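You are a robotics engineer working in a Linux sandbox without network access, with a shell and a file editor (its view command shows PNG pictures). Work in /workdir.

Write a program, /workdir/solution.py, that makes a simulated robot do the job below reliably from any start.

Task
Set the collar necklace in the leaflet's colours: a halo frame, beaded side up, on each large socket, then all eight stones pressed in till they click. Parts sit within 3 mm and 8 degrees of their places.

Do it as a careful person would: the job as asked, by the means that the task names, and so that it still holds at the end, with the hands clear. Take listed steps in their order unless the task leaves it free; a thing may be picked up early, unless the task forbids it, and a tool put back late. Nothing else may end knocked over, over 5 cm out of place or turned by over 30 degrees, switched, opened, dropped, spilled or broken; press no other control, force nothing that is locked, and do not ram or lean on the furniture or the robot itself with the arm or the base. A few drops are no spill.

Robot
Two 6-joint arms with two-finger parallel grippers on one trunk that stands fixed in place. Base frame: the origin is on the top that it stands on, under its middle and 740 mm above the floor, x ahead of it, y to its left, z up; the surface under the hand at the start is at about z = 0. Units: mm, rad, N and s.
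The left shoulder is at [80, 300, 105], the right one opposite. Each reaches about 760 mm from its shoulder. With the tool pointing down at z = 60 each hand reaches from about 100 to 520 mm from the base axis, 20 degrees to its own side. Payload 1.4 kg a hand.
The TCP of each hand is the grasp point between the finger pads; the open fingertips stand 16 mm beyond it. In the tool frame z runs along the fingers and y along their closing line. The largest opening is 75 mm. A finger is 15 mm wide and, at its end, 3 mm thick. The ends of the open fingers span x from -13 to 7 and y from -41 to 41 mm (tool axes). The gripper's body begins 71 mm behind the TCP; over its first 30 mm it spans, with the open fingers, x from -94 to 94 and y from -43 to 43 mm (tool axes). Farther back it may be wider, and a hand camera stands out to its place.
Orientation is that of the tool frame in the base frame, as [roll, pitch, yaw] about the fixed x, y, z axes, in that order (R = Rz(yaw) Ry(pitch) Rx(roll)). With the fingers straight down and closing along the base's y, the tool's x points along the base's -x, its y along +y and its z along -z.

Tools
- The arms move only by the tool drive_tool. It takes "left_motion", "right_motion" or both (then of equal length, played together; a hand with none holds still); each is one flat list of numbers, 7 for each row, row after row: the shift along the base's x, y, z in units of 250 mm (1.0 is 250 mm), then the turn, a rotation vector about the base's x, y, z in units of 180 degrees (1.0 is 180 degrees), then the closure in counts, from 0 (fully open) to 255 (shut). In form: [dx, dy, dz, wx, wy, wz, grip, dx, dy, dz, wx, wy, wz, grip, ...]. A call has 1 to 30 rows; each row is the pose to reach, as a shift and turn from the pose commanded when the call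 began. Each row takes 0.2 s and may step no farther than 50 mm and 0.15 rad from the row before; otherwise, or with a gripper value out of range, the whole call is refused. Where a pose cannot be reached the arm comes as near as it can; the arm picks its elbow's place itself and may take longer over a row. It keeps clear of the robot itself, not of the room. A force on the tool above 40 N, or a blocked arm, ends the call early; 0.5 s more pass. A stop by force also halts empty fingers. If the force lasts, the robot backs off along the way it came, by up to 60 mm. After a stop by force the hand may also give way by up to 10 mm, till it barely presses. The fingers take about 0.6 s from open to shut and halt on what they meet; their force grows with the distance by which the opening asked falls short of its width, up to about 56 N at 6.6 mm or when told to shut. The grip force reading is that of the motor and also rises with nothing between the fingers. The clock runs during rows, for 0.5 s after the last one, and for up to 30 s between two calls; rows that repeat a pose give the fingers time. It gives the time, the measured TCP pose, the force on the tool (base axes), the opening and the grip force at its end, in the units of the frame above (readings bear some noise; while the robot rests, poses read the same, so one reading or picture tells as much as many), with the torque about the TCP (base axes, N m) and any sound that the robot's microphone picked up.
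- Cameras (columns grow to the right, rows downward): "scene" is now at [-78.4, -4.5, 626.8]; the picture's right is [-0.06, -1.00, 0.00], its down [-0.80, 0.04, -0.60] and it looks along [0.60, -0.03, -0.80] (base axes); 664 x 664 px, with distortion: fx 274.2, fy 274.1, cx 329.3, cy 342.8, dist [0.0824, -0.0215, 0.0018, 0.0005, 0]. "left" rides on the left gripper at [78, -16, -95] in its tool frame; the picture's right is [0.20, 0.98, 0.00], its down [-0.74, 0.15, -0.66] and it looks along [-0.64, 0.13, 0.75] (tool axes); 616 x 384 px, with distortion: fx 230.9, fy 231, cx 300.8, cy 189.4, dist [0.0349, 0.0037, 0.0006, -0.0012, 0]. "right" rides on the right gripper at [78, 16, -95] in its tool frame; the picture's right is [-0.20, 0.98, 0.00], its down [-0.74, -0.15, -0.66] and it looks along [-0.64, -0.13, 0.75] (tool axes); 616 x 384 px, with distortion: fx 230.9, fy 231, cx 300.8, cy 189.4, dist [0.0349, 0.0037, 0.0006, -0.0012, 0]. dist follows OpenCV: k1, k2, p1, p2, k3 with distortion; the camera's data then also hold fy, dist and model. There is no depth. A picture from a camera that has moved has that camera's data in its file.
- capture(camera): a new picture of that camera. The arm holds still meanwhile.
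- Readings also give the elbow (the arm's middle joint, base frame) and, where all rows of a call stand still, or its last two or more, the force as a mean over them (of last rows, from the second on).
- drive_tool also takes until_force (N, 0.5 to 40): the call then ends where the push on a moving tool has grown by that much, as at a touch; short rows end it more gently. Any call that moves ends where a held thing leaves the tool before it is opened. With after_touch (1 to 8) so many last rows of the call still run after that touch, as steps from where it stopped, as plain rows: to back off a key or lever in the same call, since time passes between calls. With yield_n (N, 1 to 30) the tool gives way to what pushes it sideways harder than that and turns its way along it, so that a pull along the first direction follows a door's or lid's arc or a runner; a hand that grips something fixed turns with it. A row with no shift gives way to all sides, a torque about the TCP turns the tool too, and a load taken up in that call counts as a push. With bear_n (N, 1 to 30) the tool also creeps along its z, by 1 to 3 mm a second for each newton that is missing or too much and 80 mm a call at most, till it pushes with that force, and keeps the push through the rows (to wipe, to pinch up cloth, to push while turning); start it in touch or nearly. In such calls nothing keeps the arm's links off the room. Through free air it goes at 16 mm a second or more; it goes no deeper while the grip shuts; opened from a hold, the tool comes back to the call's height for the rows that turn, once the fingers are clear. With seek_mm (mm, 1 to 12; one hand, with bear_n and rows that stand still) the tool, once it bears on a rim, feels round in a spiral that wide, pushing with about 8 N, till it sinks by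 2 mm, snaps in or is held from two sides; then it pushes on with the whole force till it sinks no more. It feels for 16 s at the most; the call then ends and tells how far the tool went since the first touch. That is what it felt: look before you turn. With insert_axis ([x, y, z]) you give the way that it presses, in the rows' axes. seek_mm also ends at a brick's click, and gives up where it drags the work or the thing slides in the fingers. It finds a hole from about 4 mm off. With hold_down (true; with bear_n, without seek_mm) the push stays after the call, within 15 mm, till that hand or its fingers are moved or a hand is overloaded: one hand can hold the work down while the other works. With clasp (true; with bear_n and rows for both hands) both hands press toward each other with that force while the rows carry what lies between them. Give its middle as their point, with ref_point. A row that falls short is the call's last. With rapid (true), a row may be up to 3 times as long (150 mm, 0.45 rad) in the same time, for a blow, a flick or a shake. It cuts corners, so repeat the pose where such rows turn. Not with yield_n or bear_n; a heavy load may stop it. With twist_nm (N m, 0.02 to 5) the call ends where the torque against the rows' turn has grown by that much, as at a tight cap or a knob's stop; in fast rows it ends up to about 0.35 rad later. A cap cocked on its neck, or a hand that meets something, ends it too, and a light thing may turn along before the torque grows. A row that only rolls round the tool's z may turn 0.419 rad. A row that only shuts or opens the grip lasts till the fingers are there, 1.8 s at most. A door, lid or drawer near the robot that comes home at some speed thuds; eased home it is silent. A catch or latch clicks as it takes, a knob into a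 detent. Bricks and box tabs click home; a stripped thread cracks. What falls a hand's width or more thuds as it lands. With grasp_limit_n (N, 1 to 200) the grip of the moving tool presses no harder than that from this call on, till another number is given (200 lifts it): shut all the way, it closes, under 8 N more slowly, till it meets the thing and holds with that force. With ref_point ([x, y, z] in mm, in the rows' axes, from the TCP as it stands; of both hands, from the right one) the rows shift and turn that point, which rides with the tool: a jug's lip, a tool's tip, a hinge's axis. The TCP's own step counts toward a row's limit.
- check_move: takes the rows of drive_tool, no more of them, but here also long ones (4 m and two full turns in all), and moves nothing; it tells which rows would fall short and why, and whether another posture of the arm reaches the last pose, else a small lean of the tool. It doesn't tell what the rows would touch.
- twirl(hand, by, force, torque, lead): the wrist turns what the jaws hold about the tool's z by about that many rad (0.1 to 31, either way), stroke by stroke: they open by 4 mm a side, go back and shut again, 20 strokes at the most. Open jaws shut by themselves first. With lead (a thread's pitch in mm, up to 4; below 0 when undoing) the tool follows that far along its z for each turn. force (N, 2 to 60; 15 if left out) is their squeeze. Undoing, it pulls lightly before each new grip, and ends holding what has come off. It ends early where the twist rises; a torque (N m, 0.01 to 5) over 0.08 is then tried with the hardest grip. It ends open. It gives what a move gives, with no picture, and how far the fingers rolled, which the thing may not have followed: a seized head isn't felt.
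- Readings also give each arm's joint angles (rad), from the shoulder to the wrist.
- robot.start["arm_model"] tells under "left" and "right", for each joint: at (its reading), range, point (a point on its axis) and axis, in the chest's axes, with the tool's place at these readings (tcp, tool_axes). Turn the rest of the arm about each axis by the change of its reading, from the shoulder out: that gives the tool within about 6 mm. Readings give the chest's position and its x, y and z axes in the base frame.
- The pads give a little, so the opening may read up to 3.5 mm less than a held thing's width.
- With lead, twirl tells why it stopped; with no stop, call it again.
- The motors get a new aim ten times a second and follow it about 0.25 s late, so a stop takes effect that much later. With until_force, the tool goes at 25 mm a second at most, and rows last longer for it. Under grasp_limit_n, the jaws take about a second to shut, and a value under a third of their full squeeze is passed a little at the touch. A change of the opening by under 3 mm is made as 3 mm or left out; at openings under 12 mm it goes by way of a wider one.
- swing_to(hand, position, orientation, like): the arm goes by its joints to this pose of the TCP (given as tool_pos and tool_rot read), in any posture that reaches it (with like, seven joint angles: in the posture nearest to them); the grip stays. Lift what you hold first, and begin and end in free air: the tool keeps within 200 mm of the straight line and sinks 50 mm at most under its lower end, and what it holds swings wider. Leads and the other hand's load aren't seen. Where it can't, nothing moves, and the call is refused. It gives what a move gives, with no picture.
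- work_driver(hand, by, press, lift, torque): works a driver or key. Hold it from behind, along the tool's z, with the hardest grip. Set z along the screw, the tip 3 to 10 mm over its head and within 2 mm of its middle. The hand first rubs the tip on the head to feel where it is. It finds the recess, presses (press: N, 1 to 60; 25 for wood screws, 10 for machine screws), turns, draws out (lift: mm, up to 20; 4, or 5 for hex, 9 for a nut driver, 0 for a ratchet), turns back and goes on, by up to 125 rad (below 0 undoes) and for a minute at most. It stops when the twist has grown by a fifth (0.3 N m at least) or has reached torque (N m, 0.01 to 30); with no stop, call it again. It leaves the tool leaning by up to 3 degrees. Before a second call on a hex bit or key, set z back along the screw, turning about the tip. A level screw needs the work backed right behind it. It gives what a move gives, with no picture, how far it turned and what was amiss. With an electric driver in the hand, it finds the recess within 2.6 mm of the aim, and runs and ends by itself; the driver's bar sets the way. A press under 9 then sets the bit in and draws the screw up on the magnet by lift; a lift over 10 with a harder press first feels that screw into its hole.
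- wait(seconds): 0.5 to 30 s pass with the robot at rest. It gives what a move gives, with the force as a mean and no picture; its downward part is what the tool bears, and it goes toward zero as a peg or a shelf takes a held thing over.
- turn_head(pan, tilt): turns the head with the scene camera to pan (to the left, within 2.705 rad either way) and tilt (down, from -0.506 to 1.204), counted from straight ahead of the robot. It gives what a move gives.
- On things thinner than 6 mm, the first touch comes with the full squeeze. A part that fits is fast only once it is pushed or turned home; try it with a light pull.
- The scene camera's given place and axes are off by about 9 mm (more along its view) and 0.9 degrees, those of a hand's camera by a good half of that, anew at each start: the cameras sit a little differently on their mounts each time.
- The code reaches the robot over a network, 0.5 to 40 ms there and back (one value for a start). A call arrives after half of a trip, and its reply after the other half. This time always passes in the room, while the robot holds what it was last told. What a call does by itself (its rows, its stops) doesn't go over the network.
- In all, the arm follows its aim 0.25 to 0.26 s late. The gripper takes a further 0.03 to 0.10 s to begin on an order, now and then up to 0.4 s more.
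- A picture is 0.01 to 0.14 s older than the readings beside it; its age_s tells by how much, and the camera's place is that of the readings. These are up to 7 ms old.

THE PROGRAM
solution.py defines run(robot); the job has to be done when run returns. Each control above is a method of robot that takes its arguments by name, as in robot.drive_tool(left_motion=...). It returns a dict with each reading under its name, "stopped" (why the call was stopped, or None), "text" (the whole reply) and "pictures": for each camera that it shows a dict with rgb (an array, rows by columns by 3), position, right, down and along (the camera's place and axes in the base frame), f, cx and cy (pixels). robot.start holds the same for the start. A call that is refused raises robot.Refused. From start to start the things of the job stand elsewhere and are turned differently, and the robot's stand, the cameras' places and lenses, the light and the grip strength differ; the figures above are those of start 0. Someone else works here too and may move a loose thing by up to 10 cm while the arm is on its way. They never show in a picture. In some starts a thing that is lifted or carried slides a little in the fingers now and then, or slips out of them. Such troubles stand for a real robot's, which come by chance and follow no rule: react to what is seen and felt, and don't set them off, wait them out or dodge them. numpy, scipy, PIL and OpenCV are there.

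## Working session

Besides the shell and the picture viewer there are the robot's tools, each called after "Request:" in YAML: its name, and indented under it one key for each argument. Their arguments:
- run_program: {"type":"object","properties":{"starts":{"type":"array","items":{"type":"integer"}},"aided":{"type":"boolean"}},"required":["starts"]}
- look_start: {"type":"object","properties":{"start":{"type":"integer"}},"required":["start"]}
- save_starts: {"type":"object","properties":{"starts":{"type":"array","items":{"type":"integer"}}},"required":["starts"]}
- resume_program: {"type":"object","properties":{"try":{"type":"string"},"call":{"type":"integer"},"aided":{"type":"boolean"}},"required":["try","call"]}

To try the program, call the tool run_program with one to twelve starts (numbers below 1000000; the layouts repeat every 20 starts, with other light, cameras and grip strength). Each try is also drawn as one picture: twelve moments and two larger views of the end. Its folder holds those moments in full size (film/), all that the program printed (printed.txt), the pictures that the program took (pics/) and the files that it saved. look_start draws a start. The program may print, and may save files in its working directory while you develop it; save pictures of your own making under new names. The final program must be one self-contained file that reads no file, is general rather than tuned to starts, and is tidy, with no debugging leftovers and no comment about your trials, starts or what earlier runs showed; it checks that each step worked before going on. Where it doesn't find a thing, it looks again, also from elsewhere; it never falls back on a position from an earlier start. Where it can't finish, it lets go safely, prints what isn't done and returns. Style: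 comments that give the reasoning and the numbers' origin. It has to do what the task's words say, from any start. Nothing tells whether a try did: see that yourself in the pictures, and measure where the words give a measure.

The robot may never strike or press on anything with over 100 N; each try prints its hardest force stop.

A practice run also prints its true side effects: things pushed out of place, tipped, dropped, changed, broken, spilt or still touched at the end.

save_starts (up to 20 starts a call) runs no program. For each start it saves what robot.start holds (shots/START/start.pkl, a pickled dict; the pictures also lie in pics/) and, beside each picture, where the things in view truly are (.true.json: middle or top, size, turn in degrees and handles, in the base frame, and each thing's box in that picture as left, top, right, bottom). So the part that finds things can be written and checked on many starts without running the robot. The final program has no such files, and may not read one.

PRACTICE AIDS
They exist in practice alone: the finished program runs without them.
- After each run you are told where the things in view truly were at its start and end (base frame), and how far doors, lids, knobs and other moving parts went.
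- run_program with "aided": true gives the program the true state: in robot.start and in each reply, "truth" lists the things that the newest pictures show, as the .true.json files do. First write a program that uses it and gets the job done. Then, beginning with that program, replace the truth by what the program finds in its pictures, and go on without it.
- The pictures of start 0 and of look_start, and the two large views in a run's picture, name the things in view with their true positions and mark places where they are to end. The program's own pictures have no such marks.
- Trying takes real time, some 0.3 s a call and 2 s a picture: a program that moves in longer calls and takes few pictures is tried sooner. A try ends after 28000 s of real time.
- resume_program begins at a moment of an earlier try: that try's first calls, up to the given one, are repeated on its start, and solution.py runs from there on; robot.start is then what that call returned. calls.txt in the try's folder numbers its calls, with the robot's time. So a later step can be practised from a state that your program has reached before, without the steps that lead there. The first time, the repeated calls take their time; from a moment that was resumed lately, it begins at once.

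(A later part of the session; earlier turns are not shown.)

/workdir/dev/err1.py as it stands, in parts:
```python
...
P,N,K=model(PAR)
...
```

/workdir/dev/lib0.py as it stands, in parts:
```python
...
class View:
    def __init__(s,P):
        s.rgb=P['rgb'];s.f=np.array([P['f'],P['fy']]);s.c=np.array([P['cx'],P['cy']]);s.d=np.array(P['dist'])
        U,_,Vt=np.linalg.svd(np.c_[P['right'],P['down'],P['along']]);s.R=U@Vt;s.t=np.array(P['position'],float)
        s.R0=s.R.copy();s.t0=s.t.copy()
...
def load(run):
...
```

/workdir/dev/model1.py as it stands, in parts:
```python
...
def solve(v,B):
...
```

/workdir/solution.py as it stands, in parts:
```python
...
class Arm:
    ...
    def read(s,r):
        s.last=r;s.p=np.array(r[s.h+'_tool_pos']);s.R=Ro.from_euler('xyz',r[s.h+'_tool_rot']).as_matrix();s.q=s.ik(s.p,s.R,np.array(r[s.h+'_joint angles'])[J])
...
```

```bash
mkdir -p /workdir/src; cd /workdir; cat > src/10_base.py <<'E'
from dataclasses import dataclass, field

import cv2
import numpy as np
from scipy.ndimage import gaussian_filter1d
from scipy.optimize import linear_sum_assignment
from scipy.spatial.transform import Rotation

DEG = np.pi / 180
UP = np.array([0.0, 0.0, 1.0])


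class Trouble(Exception):
    """A step didn't work; the message says what was seen or felt."""


# ---------------------------------------------------------------- geometry

def unit(v):
    v = np.asarray(v, float)
    return v / np.maximum(np.linalg.norm(v, axis=-1, keepdims=True), 1e-12)


def norm(v):
    return np.linalg.norm(v, axis=-1)


def rot(w):
    return cv2.Rodrigues(np.array(w, float))[0]


def pose(R=np.eye(3), p=(0, 0, 0)):
    T = np.eye(4)
    T[:3, :3], T[:3, 3] = R, p
    return T


def flat_pose(x, y, yaw):
    return pose(rot(yaw * UP), (x, y, 0))


def apply(T, points):
    return np.asarray(points, float) @ T[:3, :3].T + T[:3, 3]


def nudge(T, twist):
    """T shifted by twist[:3] and turned about its own origin by twist[3:]."""
    return pose(rot(twist[3:6]) @ T[:3, :3], T[:3, 3] + twist[:3])


def gap(goal, T):
    """The twist that nudges T to goal."""
    turn = Rotation.from_matrix(goal[:3, :3] @ T[:3, :3].T).as_rotvec()
    return np.r_[goal[:3, 3] - T[:3, 3], turn]


def down(yaw, lean=0.0):
    """Tool axes with the fingers down and the camera looking towards yaw.

    A positive lean tips the hand's body that way too, about the closing line.
    """
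    return rot(yaw * UP) @ rot([0, lean, 0]) @ np.diag([-1.0, 1.0, -1.0])


def heading(angle):
    return np.stack([np.cos(angle), np.sin(angle), np.zeros_like(angle)], -1)


def tilt_of(axis):
    return np.arccos(np.clip(axis[2], -1, 1))


# ------------------------------------------------------------------ cameras

class View:
    """A picture with its lens and its camera's pose T."""

    def __init__(self, picture):
        self.rgb = np.asarray(picture["rgb"], np.float32)
        self.focal = np.array([picture["f"], picture.get("fy", picture["f"])])
        self.centre = np.array([picture["cx"], picture["cy"]])
        self.dist = np.array(picture.get("dist", np.zeros(5)), float)
        u, _, vt = np.linalg.svd(np.c_[picture["right"], picture["down"], picture["along"]])
        self.T = pose(u @ vt, picture["position"])
        self.clear = np.ones(self.rgb.shape[:2], np.uint8)   # 0 where the hand hides the scene

    @property
    def eye(self):
        return self.T[:3, 3]

    def project(self, points):
        """Pixels of points; those behind the camera or far outside its field land at -1000."""
        c = (np.asarray(points, float) - self.eye) @ self.T[:3, :3]
        x, y = np.moveaxis(c[..., :2] / np.maximum(c[..., 2:], 1e-3), -1, 0)
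        r = np.minimum(x * x + y * y, 4.0)
        k1, k2, p1, p2, k3 = self.dist
        g = 1 + r * (k1 + r * (k2 + r * k3))
        uv = np.stack([x * g + 2 * p1 * x * y + p2 * (r + 2 * x * x),
                       y * g + p1 * (r + 2 * y * y) + 2 * p2 * x * y], -1)
        return np.where((c[..., 2:] > 1) & (r[..., None] < 4), uv * self.focal + self.centre, -1e3)

    def rays(self, uv):
        K = np.array([[self.focal[0], 0, self.centre[0]], [0, self.focal[1], self.centre[1]], [0, 0, 1]])
        n = cv2.undistortPoints(np.array(uv, float).reshape(-1, 1, 2), K, self.dist).reshape(-1, 2)
        return unit(np.c_[n, np.ones(len(n))] @ self.T[:3, :3].T)

    def sample(self, uv, image=None, how=cv2.INTER_LINEAR):
        uv = np.atleast_2d(uv).astype(np.float32)
        grid = uv if uv.ndim == 3 else uv[:, None]
        out = cv2.remap(self.rgb if image is None else image, grid[..., 0], grid[..., 1], how)
        return out if uv.ndim == 3 else out[:, 0]

    def sees(self, points):
        return self.sample(self.project(points), self.clear, cv2.INTER_NEAREST) > 0

    def plan(self, xs, ys, z):
        """The plane at height z as seen from above, and where it is in view."""
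        uv = self.project(np.stack(np.broadcast_arrays(xs[:, None], ys[None], z), -1))
        return self.sample(uv), self.sample(uv, self.clear, cv2.INTER_NEAREST) > 0

    def edges(self, points, tangents, channel, reach):
        """Look for an edge across each model point, up to reach pixels off.

        The edge is one where the colour channel (weights of R, G, B) falls from the tangent's
        left to its right. Gives the offsets (pixels), how a shift of the point would change
        them (pixels per mm), and the edge's step (0 where there is none).
        """
        uv = self.project(points)
        along = unit(self.project(points + 0.05 * tangents) - uv)
        out = np.c_[-along[:, 1], along[:, 0]]
        steps = np.arange(-reach - 2, reach + 2.01, 0.25)
        lines = uv[:, None] + steps[:, None] * out[:, None]
        colours = self.sample(lines, how=cv2.INTER_CUBIC)
        level = (colours * np.asarray(channel, np.float32).reshape(-1, 1, 3)).sum(2)
        fall = -4 * gaussian_filter1d(level, 2, axis=1, order=1)
        i, j = np.arange(len(uv)), fall[:, 8:-8].argmax(1) + 8
        a, b, c = fall[i, j - 1], fall[i, j], fall[i, j + 1]
        offset = steps[j] + 0.125 * (a - c) / np.minimum(a - 2 * b + c, -1e-6)
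        found = (j > 8) & (j < len(steps) - 9) & (b > 2.5 + 0.04 * colours[i, j].max(1))
        for side in (-8, 8):
            found &= self.sample(lines[i, j + side], self.clear, cv2.INTER_NEAREST) > 0
        slope = np.stack([((self.project(points + 0.05 * e) - uv) * out).sum(1) for e in np.eye(3)], 1)
        return offset * found, np.where(found[:, None], slope / 0.05, 0), b * found


def twist_rows(points, slope, origin):
    """How the edge offsets change with a twist of the model about origin."""
    return np.c_[slope, np.cross(points - origin, slope)]


def robust_step(rows, offsets, information, pull, reach):
    """One step of a fit to edges, under a Gaussian prior whose mean lies at pull.

    Edges are taken as good to half a pixel; false ones are weighed down ever more strictly.
    Gives the step, its information matrix and the offsets that remain.
    """
    step = np.zeros(len(pull))
    for scale in reach * np.array([1.0, 0.6, 0.4, 0.3, 0.25, 0.25]):
        weight = 1 / (1 + ((offsets - rows @ step) / scale) ** 2) ** 2 / max(0.5, scale / 2) ** 2
        total = information + rows.T @ (rows * weight[:, None])
        step = np.linalg.solve(total, information @ pull + rows.T @ (weight * offsets))
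    return step, total, offsets - rows @ step

E
cat > src/20_model.py <<'E'

# ------------------------------------------------------- the kit's measures
# All in mm, measured by fitting these outlines to hand camera pictures. The job is worked in
# the board's frame: the origin on the table under its middle, x away from the robot.

BOARD_HALF = np.array([145.0, 250.0])
BOARD_Z, RIM_Z = 8.0, 12.0
POSTS = np.array([(20, 135), (20, 191), (-36, 191), (20, -135), (20, -191)], float)
POST_R, POST_Z = 5.73, 18.0                    # the white posts that the frames come on
HOLDERS = [(x, y, 6.38, 3.07) for x, y in [(-36, 135), (-92, 135), (-36, -135), (-36, -191), (-92, -135)]]
HOLDERS += [(x, y, 5.05, 2.24) for x, y in [(-92, 191), (-92, -191), (76, -135)]]   # x, y, radius, bore
HOLDER_Z = 14.5

# The collar's frame has its origin in the middle of the neck ring; its sockets lie on two arcs
# towards -x, listed from +y to -y (from left to right for the robot).
COLLAR_ON_BOARD = (30.0, 0.0)
PLATE_Z, SOCKET_Z = 10.3, 14.0
NECK_R, BAND_R = 59.16, 66.74
LARGE_AT, LARGE_ARC, LARGE_LOBE = np.array([-54, -27, 0, 27, 54]) * DEG, 83.0, 16.66
MINI_AT, MINI_ARC, MINI_LOBE, STEM = np.array([-19, 0, 19]) * DEG, 118.0, 10.69, 7.28
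SOCKETS = np.r_[-LARGE_ARC * heading(LARGE_AT), -MINI_ARC * heading(MINI_AT)] + SOCKET_Z * UP

RED, BLUE, WARM = np.array([1.0, 0, 0]), np.array([0, 0, 1.0]), np.array([0.7, 0.3, 0])

# A finger's outline as its camera sees it: tool x, distance outward from the pad, tool z. It runs
# down the far edge, over the tip and up the outside; the ends lead on into the gripper's body.
FINGER = np.array([[-50.86, 2.31, -35.0], [-6.38, -0.45, 14.39], [4.95, 0.47, 16.96],
                   [6.19, 2.72, 16.37], [6.31, 7.58, -11.45], [6.35, 22.81, -48.0]])
TIP = np.array([-0.5, 0.0, 16.3])              # the middle between the fingers' ends


def arc(centre, radius, first, last, z, count, inward=False):
    """Points and tangents of a level arc; its inside is the bright side unless inward."""
    a = np.linspace(first, last, count)
    points = np.r_[centre[:2], z] - radius * heading(a)
    return points, heading(a + (np.pi / 2 if inward else -np.pi / 2))


def joined(pieces):
    return [np.concatenate(column) for column in zip(*pieces)]


def collar_outline():
    middle = np.zeros(2)
    pieces = [arc(middle, NECK_R, -148 * DEG, 148 * DEG, PLATE_Z, 100, inward=True)]
    for s in (1, -1):
        pieces.append(arc(middle, BAND_R, s * 74 * DEG, s * 148 * DEG, PLATE_Z, 28))
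        for k, first, last, count in ((2, -5, 165, 22), (1, 20, 85, 8), (0, 37, 58, 3)):
            pieces.append(arc(SOCKETS[2 + s * k], LARGE_LOBE, s * first * DEG, s * last * DEG, PLATE_Z, count))
    for socket, a in zip(SOCKETS[5:], MINI_AT):
        pieces.append(arc(socket, MINI_LOBE, a - 120 * DEG, a + 120 * DEG, PLATE_Z, 20))
        for s in (1, -1):
            stem = -np.outer([101, 104, 107], heading(a)) + s * STEM * heading(a + np.pi / 2) + PLATE_Z * UP
            pieces.append((stem, np.tile(-s * heading(a), (3, 1))))
    return joined(pieces)


def board_marks():
    """The fixed white rings and posts, with the colour channel that shows each best."""
    pieces = []
    for x, y, radius, bore in HOLDERS:
        pieces.append((*arc((x, y), radius, 0, 330 * DEG, HOLDER_Z, 12), np.tile(RED, (12, 1))))
        pieces.append((*arc((x, y), bore, 0, 315 * DEG, HOLDER_Z, 8, inward=True), np.tile(RED, (8, 1))))
    for post in POSTS:
        pieces.append((*arc(post, POST_R, 0, 330 * DEG, POST_Z, 12), np.tile(BLUE, (12, 1))))
    return joined(pieces)


def board_sides(eye):
    """The rim's top edges that stand against the table as seen from eye."""
    pieces = [(np.zeros((0, 3)),) * 3]
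    for k in range(4):
        out, along = heading(k * np.pi / 2), heading((k - 1) * np.pi / 2)
        middle = out * BOARD_HALF[k % 2] + RIM_Z * UP
        if (middle - eye) @ out > 0:
            points = middle + np.outer(np.linspace(-0.96, 0.96, 30) * BOARD_HALF[1 - k % 2], along)
            pieces.append((points, np.tile(along, (30, 1)), np.tile(WARM, (30, 1))))
    return joined(pieces)


COLLAR_EDGE, BOARD_MARKS = collar_outline(), board_marks()


def on_collar(xy, margin=0.0):
    """Whether points of the collar's frame lie over its plate, widened by margin."""
    x, y = np.moveaxis(np.asarray(xy)[..., :2], -1, 0)
    r, a = np.hypot(x, y), np.abs(np.arctan2(y, -x))
    inside = (r > NECK_R - margin) & (r < np.where(a < 62 * DEG, 92, BAND_R) + margin) & (a < 152 * DEG)
    for k, socket in enumerate(SOCKETS):
        inside |= np.hypot(x - socket[0], y - socket[1]) < (LARGE_LOBE if k < 5 else MINI_LOBE) + margin
    for b in MINI_AT:
        inside |= (np.abs(y * np.cos(b) - x * np.sin(b)) < STEM + margin) & (x < 0) & (r > 90) & (r < MINI_ARC)
    return inside


def finger_points(outline, side, opening):
    return (outline + [0, opening / 2, 0]) * [1, side, 1]


def finger_edges(opening, eye):
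    """Points and tangents of both fingers' outlines in the tool's frame."""
    pieces = []
    for side in (1, -1):
        corners = finger_points(FINGER, side, opening)
        for k, count in enumerate((30, 3, 2, 14, 24)):
            # The pad's far edge is an outline only while the camera sees that pad.
            if k < 2 and opening / 2 - side * eye[1] < 2:
                continue
            a, b = corners[k:k + 2]
            margin = 0.08 if count > 3 else 0.3
            pieces.append((a + np.outer(np.linspace(margin, 1 - margin, count), b - a),
                           np.tile(-side * unit(b - a), (count, 1))))
    return joined(pieces)


def hand_mask(view, opening):
    """1 where a view, posed in the tool's frame, sees past the gripper."""
    mask = np.ones(view.rgb.shape[:2], np.uint8)
    hulls = [np.array([[x, y, z] for x in (-90, 22) for y in (-55, 55) for z in (-60, -80)])]
    for side in (1, -1):
        root = np.array([[-75, 0, -62], [10, 0, -62], [12, 30, -56], [12, 30, -75], [-60, 28, -62]])
        hulls += [finger_points(np.r_[FINGER[1:5], [[-27, 0, -10], [6, 0, -11]]], side, opening),
                  finger_points(np.r_[FINGER[[0, 4, 5]], [[-27, 0, -10], [6, 0, -11]], root], side, opening)]
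    for corners in hulls:
        # Straight lines bend in the lens, so the corners are joined by points in between.
        share = np.linspace(0, 1, 9)[:, None, None, None]
        uv = view.project(corners[None] * share + corners[:, None] * (1 - share)).reshape(-1, 2)
        cv2.fillConvexPoly(mask, cv2.convexHull(np.round(uv[uv[:, 0] > -999]).astype(np.int32)), 0)
    return cv2.erode(mask, np.ones((3, 3), np.uint8))


def fit_mount(views, openings, nominal):
    """The camera's true pose in the tool's frame, from the fingers that it sees."""
    information = np.diag(1 / np.array([6, 6, 6, 0.4 * DEG, 0.4 * DEG, 0.4 * DEG]) ** 2)
    mount = nominal
    for reach in (22, 14, 8, 4, 2, 1.5):
        rows, offsets = [], []
        for view, opening in zip(views, openings):
            view.T = mount
            points, tangents = finger_edges(opening, view.eye)
            offset, slope, step = view.edges(points, tangents, (0.3, 0.2, 0.5), reach)
            rows.append(-twist_rows(points, slope, view.eye)[step > 0])
            offsets.append(offset[step > 0])
        twist, _, rest = robust_step(np.concatenate(rows), np.concatenate(offsets), information,
                                     gap(nominal, mount), reach)
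        mount = nudge(mount, twist)
    return mount, (np.abs(rest) < 0.5).sum() / len(views)

E
cat > dev/build.py <<'E'
import sys,glob,re
src=''.join(open(f).read() for f in sorted(glob.glob('/workdir/src/*.py')))
mode=sys.argv[1] if len(sys.argv)>1 else 'dev'
if mode=='final':
    src=''.join(l for l in src.splitlines(True) if not l.rstrip().endswith('#dbg'))
    open('/workdir/solution.py','w').write(src.rstrip()+'\n')
else:
    tail=open('/workdir/dev/tail.py').read()
    open('/workdir/dev/sol.py','w').write(src+tail)
    if mode!='lib': open('/workdir/solution.py','w').write(src+(open(mode).read() if mode!='dev' else '')+tail)
E
cat > dev/tail.py <<'E'

import pickle as _pk, time as _tm, traceback as _tb
np.set_printoptions(precision=2,suppress=True,linewidth=200)
_NOTES=[];_LOG=[];_EV=[]
def note(*a):
    s=' '.join(f'{x:.2f}' if isinstance(x,(float,np.floating)) else str(x) for x in a);_NOTES.append(f'[{len(_LOG)}] '+s)
    if globals().get('_ECHO'): print(_NOTES[-1])
def event(kind,**k):
    import copy
    _EV.append((len(_LOG),kind,copy.deepcopy(k)))
class _Spy:
    def __init__(s,r): s._r=r;s.start=r.start;s.Refused=r.Refused;s.truth=r.start.get('truth')
    def __getattr__(s,n):
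        def f(**k):
            r=getattr(s._r,n)(**k);c=dict(r)
            if r.get('pictures'): c['pictures']={h:{**P,'rgb':cv2.imencode('.png',np.asarray(P['rgb']))[1]} for h,P in r['pictures'].items()}
            if r.get('truth'): s.truth=r['truth']
            _LOG.append((n,k,c));return r
        return f
_run=globals().get('run')
def run(robot):
    t=_tm.time()
    try: _run(_Spy(robot))
    except Exception: note(_tb.format_exc());print(_tb.format_exc()[-900:])
    finally:
        _pk.dump((robot.start,_LOG),open('log.pkl','wb'));open('notes.txt','w').write('\n'.join(_NOTES)+'\n');_pk.dump(_EV,open('ev.pkl','wb'))
        print('calls',len(_LOG),'real s',round(_tm.time()-t),'cpu',round(_tm.process_time()))
E
python3 dev/build.py lib; cat > /tmp/t.py <<'E'
import sys;sys.path.insert(0,'/workdir/dev')
from sol import *
import pickle
ims=[]
for run in ('005_start7','005_start27','005_start47','003_start0','004_start13','004_start5','004_start8'):
  st,L=pickle.load(open(f'/workdir/runs/{run}/log.pkl','rb'))
  for h in ('right','left'):
    V=[View(st['pictures'][h])];W=[st[h+'_grip_width']];last=st
    nom=np.linalg.inv(pose(Rotation.from_euler('xyz',st[h+'_tool_rot']).as_matrix(),st[h+'_tool_pos']))@V[0].T
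    for tag,r in L:
        if tag=='go': last=r
        elif h in r['pictures']: V.append(View(r['pictures'][h]));W.append(last[h+'_grip_width'])
    if len(V)<6: continue
    print(run,h)
    for idx in ([0],[1],[0,3,4],list(range(len(V)))[:12]):
        m,q=fit_mount([V[i] for i in idx],[W[i] for i in idx],nom);g=gap(m,nom);tip=apply(np.linalg.inv(m),TIP);print('  ',g[:3],g[3:]/DEG,round(q),tip)
    if len(ims)<6:
      for i in (1,4):
        V[i].T=m;k=hand_mask(V[i],W[i]);im=V[i].rgb.copy();im[k==0,0]+=70;ims.append(im[::-1,::-1,::-1])
cv2.imwrite('/tmp/a.png',np.vstack([np.hstack(ims[i:i+2]) for i in (0,2,4)]))
E
python3 /tmp/t.py
```

```text
005_start7 right
   [-3.02 -7.68  6.7 ] [ 0.08 -0.06  0.05] 11 [  7.82 -11.3  128.05]
   [ 4.44 -0.93 -6.94] [-0.15  0.12  0.07] 15 [  2.37 -13.19 144.1 ]
   [-1.3  -4.79 16.9 ] [0.03 0.12 0.16] 8 [  5.49  -2.48 121.88]
   [-7.57 -6.45 26.9 ] [-0.44  0.32 -0.72] 6 [  4.11  -0.22 110.16]
005_start7 left
   [-0.01 -0.55 -8.61] [ 0.05 -0.12 -0.1 ] 9 [  1.08 -18.39 143.  ]
   [ 8.23 -1.69 -3.88] [-0.03  0.11  0.03] 5 [  0.47  -8.49 144.94]
   [ 7.43 -0.42  0.1 ] [0.05 0.05 0.02] 4 [ -0.43  -6.77 141.25]
   [ 2.57  0.51 -3.73] [ 1.23 -0.55 -0.87] 12 [  0.91 -13.87 140.81]
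005_start27 right
   [  2.45 -10.76   3.63] [ 0.05  0.07 -0.01] 9 [ 11.76  -9.44 133.74]
   [  1.73 -10.18   1.49] [0.12 0.01 0.05] 4 [ 11.21 -11.46 134.94]
   [ 8.17 -7.1  -3.89] [-0.1   0.03  0.19] 6 [  9.31  -9.66 143.57]
   [ 4.95 -6.46 29.88] [-0.1   0.08  0.07] 3 [  7.98  10.36 116.14]
005_start27 left
   [-10.77  -1.84   7.44] [-0.01  0.    0.1 ] 10 [  4.38 -15.3  124.39]
   [10.87  0.05 11.51] [ 0.21  0.19 -0.07] 10 [ -1.8    3.58 134.98]
   [-10.    -2.4   23.49] [-0.16 -0.05  0.17] 4 [  4.69  -4.27 112.86]
   [ 2.46 -0.01 22.19] [0.23 0.22 0.49] 4 [  0.82   4.43 121.53]
005_start47 right
   [-7.98 -3.35  6.81] [-0.01  0.14 -0.02] 12 [  1.97 -12.78 125.86]
   [-2.4   0.33 21.86] [-0.12  0.01  0.07] 11 [ -0.59   1.54 118.53]
   [-4.78 -0.45 24.34] [-0.04  0.34 -0.05] 6 [ -0.24   1.89 115.02]
   [-7.76 -2.39 21.9 ] [-0.22  0.18 -0.13] 8 [  0.63  -2.44 114.71]
005_start47 left
   [-16.67  -3.17   6.46] [ 0.2  -0.   -0.03] 8 [  7.08 -19.21 121.94]
   [-7.63 -7.76  4.24] [ 0.1  -0.03  0.07] 3 [  9.69 -13.41 130.02]
   [-17.92  -4.96  14.96] [0.06 0.06 0.02] 3 [  8.88 -14.25 114.98]
   [12.64 -3.48  2.51] [-0.    0.11  0.02] 1 [  1.05   0.06 143.78]
003_start0 right
   [  2.41 -10.06   1.51] [ 0.22 -0.04 -0.05] 5 [ 11.97 -10.75 134.94]
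   [ -4.11   3.2  -20.  ] [ 0.12 -0.12 -0.06] 9 [ -2.51 -27.91 148.7 ]
   [ -5.95   4.02 -16.95] [-0.33 -0.06  0.22] 5 [ -4.28 -26.71 145.39]
   [  1.07   5.03 -27.8 ] [-0.08 -0.34 -0.14] 4 [ -3.92 -29.44 158.05]
004_start13 right
   [-5.78  9.65  3.16] [-0.06 -0.04 -0.09] 3 [-10.96 -12.47 131.55]
   [-3.03  2.4   2.24] [-0.06  0.02 -0.02] 5 [ -3.2  -12.02 133.07]
   [-6.86  2.94  0.83] [ 0.23  0.04 -0.09] 7 [ -4.04 -15.78 131.75]
   [  8.17   2.85 -18.62] [-0.04 -0.1   0.07] 2 [ -1.25 -17.7  156.03]
004_start13 left
   [-6.51  0.83 13.52] [ 0.28  0.11 -0.03] 11 [  0.64  -7.89 122.56]
   [ 3.29 -6.7  -1.02] [-0.08  0.08  0.09] 20 [  5.58  -9.23 140.82]
   [-4.12 -1.55 12.44] [-0.44  0.1  -0.12] 10 [  1.14  -6.8  125.22]
   [ 1.23 -2.68  1.1 ] [0.89 0.06 0.62] 9 [  4.67  -9.54 137.33]
004_start5 right
   [-0.45 12.22 -0.77] [ 0.29 -0.05 -0.45] 24 [-10.93 -10.56 138.44]
   [ 0.43  5.91 -0.6 ] [-0.06  0.   -0.04] 3 [ -4.61 -10.38 138.06]
   [ 14.66   5.37 -20.23] [ 0.03 -0.14  0.06] 5 [ -0.9  -13.28 161.92]
   [-1.76  2.92  2.54] [ 0.49  0.37 -0.84] 3 [ -2.11  -9.84 133.93]
004_start5 left
   [-12.02  -7.57  -0.23] [ 0.11 -0.04  0.07] 3 [ 10.67 -20.14 130.31]
   [-8.65 -9.52  3.6 ] [ 0.11 -0.04  0.09] 3 [ 11.92 -14.84 129.85]
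   [ 5.76 -3.17 12.95] [0.07 0.08 0.14] 4 [  2.77   1.24 131.25]
   [-12.24   0.42  13.88] [-0.24  0.13  0.33] 5 [  2.53 -12.07 118.52]
004_start8 right
   [ 0.72  8.52 -6.59] [-0.26  0.04  0.04] 20 [ -8.54 -15.23 141.61]
   [-3.37  5.14  2.09] [-0.16  0.22  0.14] 36 [ -5.61 -12.75 132.05]
   [-0.72  5.24 -4.44] [-0.1  -0.01 -0.04] 7 [ -5.42 -15.6  138.63]
   [ 4.82  3.06 -5.83] [ 0.47 -0.24 -0.2 ] 5 [ -1.38 -13.62 142.89]
004_start8 left
   [ 3.18 10.04 -0.69] [-0.06  0.03 -0.08] 8 [-10.78 -13.01 136.85]
   [1.23 7.79 7.85] [-0.03  0.06 -0.1 ] 5 [ -8.15  -8.43 129.48]
   [ 3.3   9.13 -3.18] [-0.19 -0.08  0.09] 4 [ -9.9  -14.71 138.91]
   [  8.55  -0.01 -24.18] [ 0.08  0.01 -0.12] 2 [ -1.85 -22.91 159.41][ WARN:0@2.030] global loadsave.cpp:1063 imwrite_ Unsupported depth image for selected encoder is fallbacked to CV_8U.
```

View /tmp/a.png

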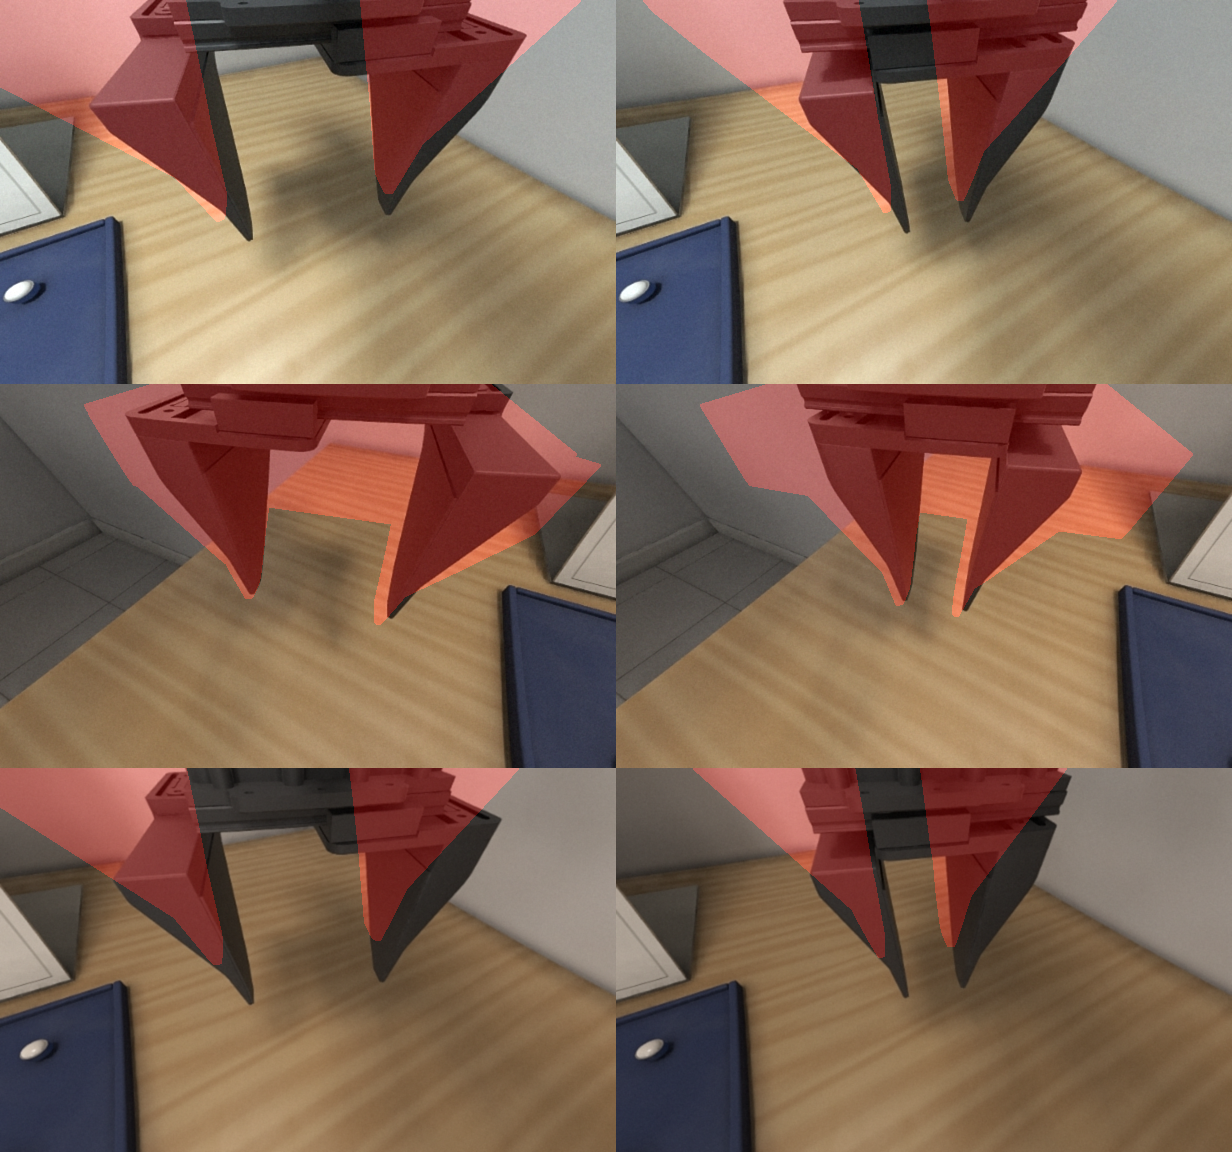

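```bash
cd /workdir; sed -i 's/np.tile(-side \* unit(b - a)/np.tile(side * unit(b - a)/; s/for x in (-90, 22) for y in (-55, 55) for z in (-60, -80)/for x in (14, 20) for y in (-52, 52) for z in (-68, -100)/; s/root = np.array(.*/root = np.array([[-75, 0, -62], [10, 0, -62], [11, 26, -56], [6, 26, -80], [-60, 26, -62]])/' src/20_model.py; python3 dev/build.py lib; python3 /tmp/t.py 2>&1 | cut -c1-100
```

```text
[ WARN:0@1.780] global loadsave.cpp:1063 imwrite_ Unsupported depth image for selected encoder is fa
005_start7 right
   [-4.27  2.63  1.84] [-0.13 -0.11  0.25] 140 [ -2.67 -13.83 132.29]
   [-4.3   2.66  1.86] [-0.11 -0.1   0.26] 144 [ -2.66 -13.81 132.26]
   [-4.2   2.67  1.79] [-0.12 -0.13  0.26] 132 [ -2.67 -13.86 132.38]
   [-4.24  2.62  1.88] [-0.11 -0.13  0.24] 88 [ -2.65 -13.83 132.28]
005_start7 left
   [0.2  3.64 3.74] [ 0.01 -0.15 -0.14] 143 [ -3.2  -10.82 133.28]
   [0.11 3.45 3.75] [-0.01 -0.13 -0.22] 143 [ -3.16 -10.81 133.24]
   [0.25 3.71 3.65] [ 0.02 -0.15 -0.11] 143 [ -3.22 -10.84 133.37]
   [0.21 3.71 3.74] [ 0.02 -0.15 -0.12] 123 [ -3.22 -10.8  133.28]
005_start27 right
   [ 1.58  2.42 -2.99] [ 0.18 -0.28 -0.1 ] 131 [ -1.34 -13.32 139.83]
   [ 1.56  2.45 -3.  ] [ 0.18 -0.27 -0.07] 141 [ -1.34 -13.32 139.82]
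   [ 1.62  2.48 -2.97] [ 0.19 -0.3  -0.07] 129 [ -1.34 -13.34 139.84]
   [ 1.63  2.46 -2.99] [ 0.18 -0.31 -0.07] 115 [ -1.35 -13.36 139.86]
005_start27 left
   [-1.    4.77 11.73] [ 0.3   0.01 -0.37] 134 [ -4.17  -6.16 126.55]
   [-0.99  5.08 11.68] [ 0.39  0.02 -0.26] 143 [ -4.19  -6.15 126.57]
   [-0.99  4.9  11.65] [ 0.33  0.03 -0.32] 139 [ -4.19  -6.16 126.61]
   [-1.01  4.87 11.66] [ 0.34  0.03 -0.34] 118 [ -4.18  -6.16 126.59]
005_start47 right
   [-6.12  0.99  8.69] [ 0.5   0.   -0.31] 141 [ -1.44 -10.06 126.17]
   [-6.21  1.26  8.73] [ 0.56  0.02 -0.2 ] 143 [ -1.47 -10.04 126.12]
   [-6.17  1.14  8.82] [ 0.55 -0.02 -0.25] 131 [ -1.45 -10.05 126.04]
   [-6.21  1.11  8.84] [ 0.54 -0.01 -0.26] 116 [ -1.44 -10.05 126.  ]
005_start47 left
   [1.51 3.1  1.42] [ 0.1   0.11 -0.11] 141 [ -3.12  -9.84 136.6 ]
   [1.39 2.99 1.42] [ 0.08  0.17 -0.16] 143 [ -3.12  -9.8  136.54]
   [1.49 3.18 1.51] [ 0.11  0.1  -0.09] 132 [ -3.14  -9.84 136.51]
   [1.45 3.19 1.47] [ 0.11  0.12 -0.09] 116 [ -3.15  -9.83 136.51]
003_start0 right
   [-3.64  2.29 -0.18] [-0.42  0.44  0.35] 138 [ -1.83 -13.06 134.14]
   [-3.6   2.21 -0.34] [-0.48  0.43  0.33] 132 [ -1.87 -13.16 134.27]
   [-3.71  2.25 -0.36] [-0.44  0.5   0.34] 120 [ -1.82 -13.09 134.24]
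   [-3.73  2.34 -0.31] [-0.44  0.5   0.38] 105 [ -1.86 -13.06 134.2 ]
004_start13 right
   [ 2.29 -2.25  3.15] [ 0.42  0.56 -0.31] 134 [  3.12  -7.16 135.23]
   [ 2.25 -2.24  3.08] [ 0.39  0.57 -0.28] 140 [  3.09  -7.19 135.26]
   [ 2.2  -2.14  2.98] [ 0.42  0.63 -0.26] 113 [  3.09  -7.15 135.33]
   [ 2.09 -2.12  3.01] [ 0.43  0.66 -0.25] 84 [  3.08  -7.14 135.24]
004_start13 left
   [-2.31 -3.12  2.3 ] [-0.15  0.09 -0.16] 135 [  2.74 -11.75 134.26]
   [-2.38 -3.07  2.3 ] [-0.12  0.11 -0.17] 120 [  2.75 -11.73 134.21]
   [-2.34 -3.23  2.2 ] [-0.16  0.11 -0.2 ] 66 [  2.77 -11.77 134.33]
   [-2.4  -3.15  2.41] [-0.16  0.09 -0.19] 77 [  2.72 -11.75 134.12]
004_start5 right
   [-3.71 -2.27 -1.54] [ 0.45 -0.53 -0.04] 134 [  3.3  -16.76 134.84]
   [-3.78 -2.47 -1.69] [ 0.36 -0.46 -0.08] 136 [  3.29 -16.74 134.91]
   [-3.69 -1.92 -1.64] [ 0.5  -0.55  0.09] 113 [  3.24 -16.85 134.95]
   [-3.73 -1.78 -1.62] [ 0.51 -0.55  0.15] 89 [  3.2  -16.85 134.93]
004_start5 left
   [ 2.29  3.66 -0.43] [ 0.11 -0.09 -0.26] 141 [ -3.64 -11.53 138.2 ]
   [ 2.28  3.66 -0.42] [ 0.12 -0.09 -0.26] 142 [ -3.64 -11.52 138.19]
   [ 2.33  3.85 -0.53] [ 0.15 -0.09 -0.19] 72 [ -3.67 -11.57 138.28]
   [ 2.34  3.77 -0.46] [ 0.14 -0.1  -0.23] 71 [ -3.67 -11.55 138.24]
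004_start8 right
   [-12.51  -1.64  13.75] [0.09 0.27 0.32] 134 [ -0.16 -12.96 116.49]
   [-12.55  -1.6   13.71] [0.09 0.33 0.33] 138 [ -0.18 -12.91 116.51]
   [-12.6   -1.34  13.78] [0.16 0.32 0.44] 116 [ -0.2  -12.9  116.46]
   [-12.61  -1.26  13.83] [0.2  0.31 0.47] 90 [ -0.2  -12.89 116.42]
004_start8 left
   [-2.39 -1.67 -4.66] [ 0.85  0.36 -0.28] 137 [  3.2 -16.7 138. ]
   [-2.45 -1.69 -4.72] [ 0.87  0.41 -0.3 ] 138 [  3.21 -16.65 138.03]
   [-2.22 -1.15 -4.79] [ 0.95  0.33 -0.09] 62 [  3.12 -16.76 138.14]
   [-2.33 -0.94 -4.85] [ 1.01  0.42 -0.03] 67 [  3.08 -16.68 138.11]
```

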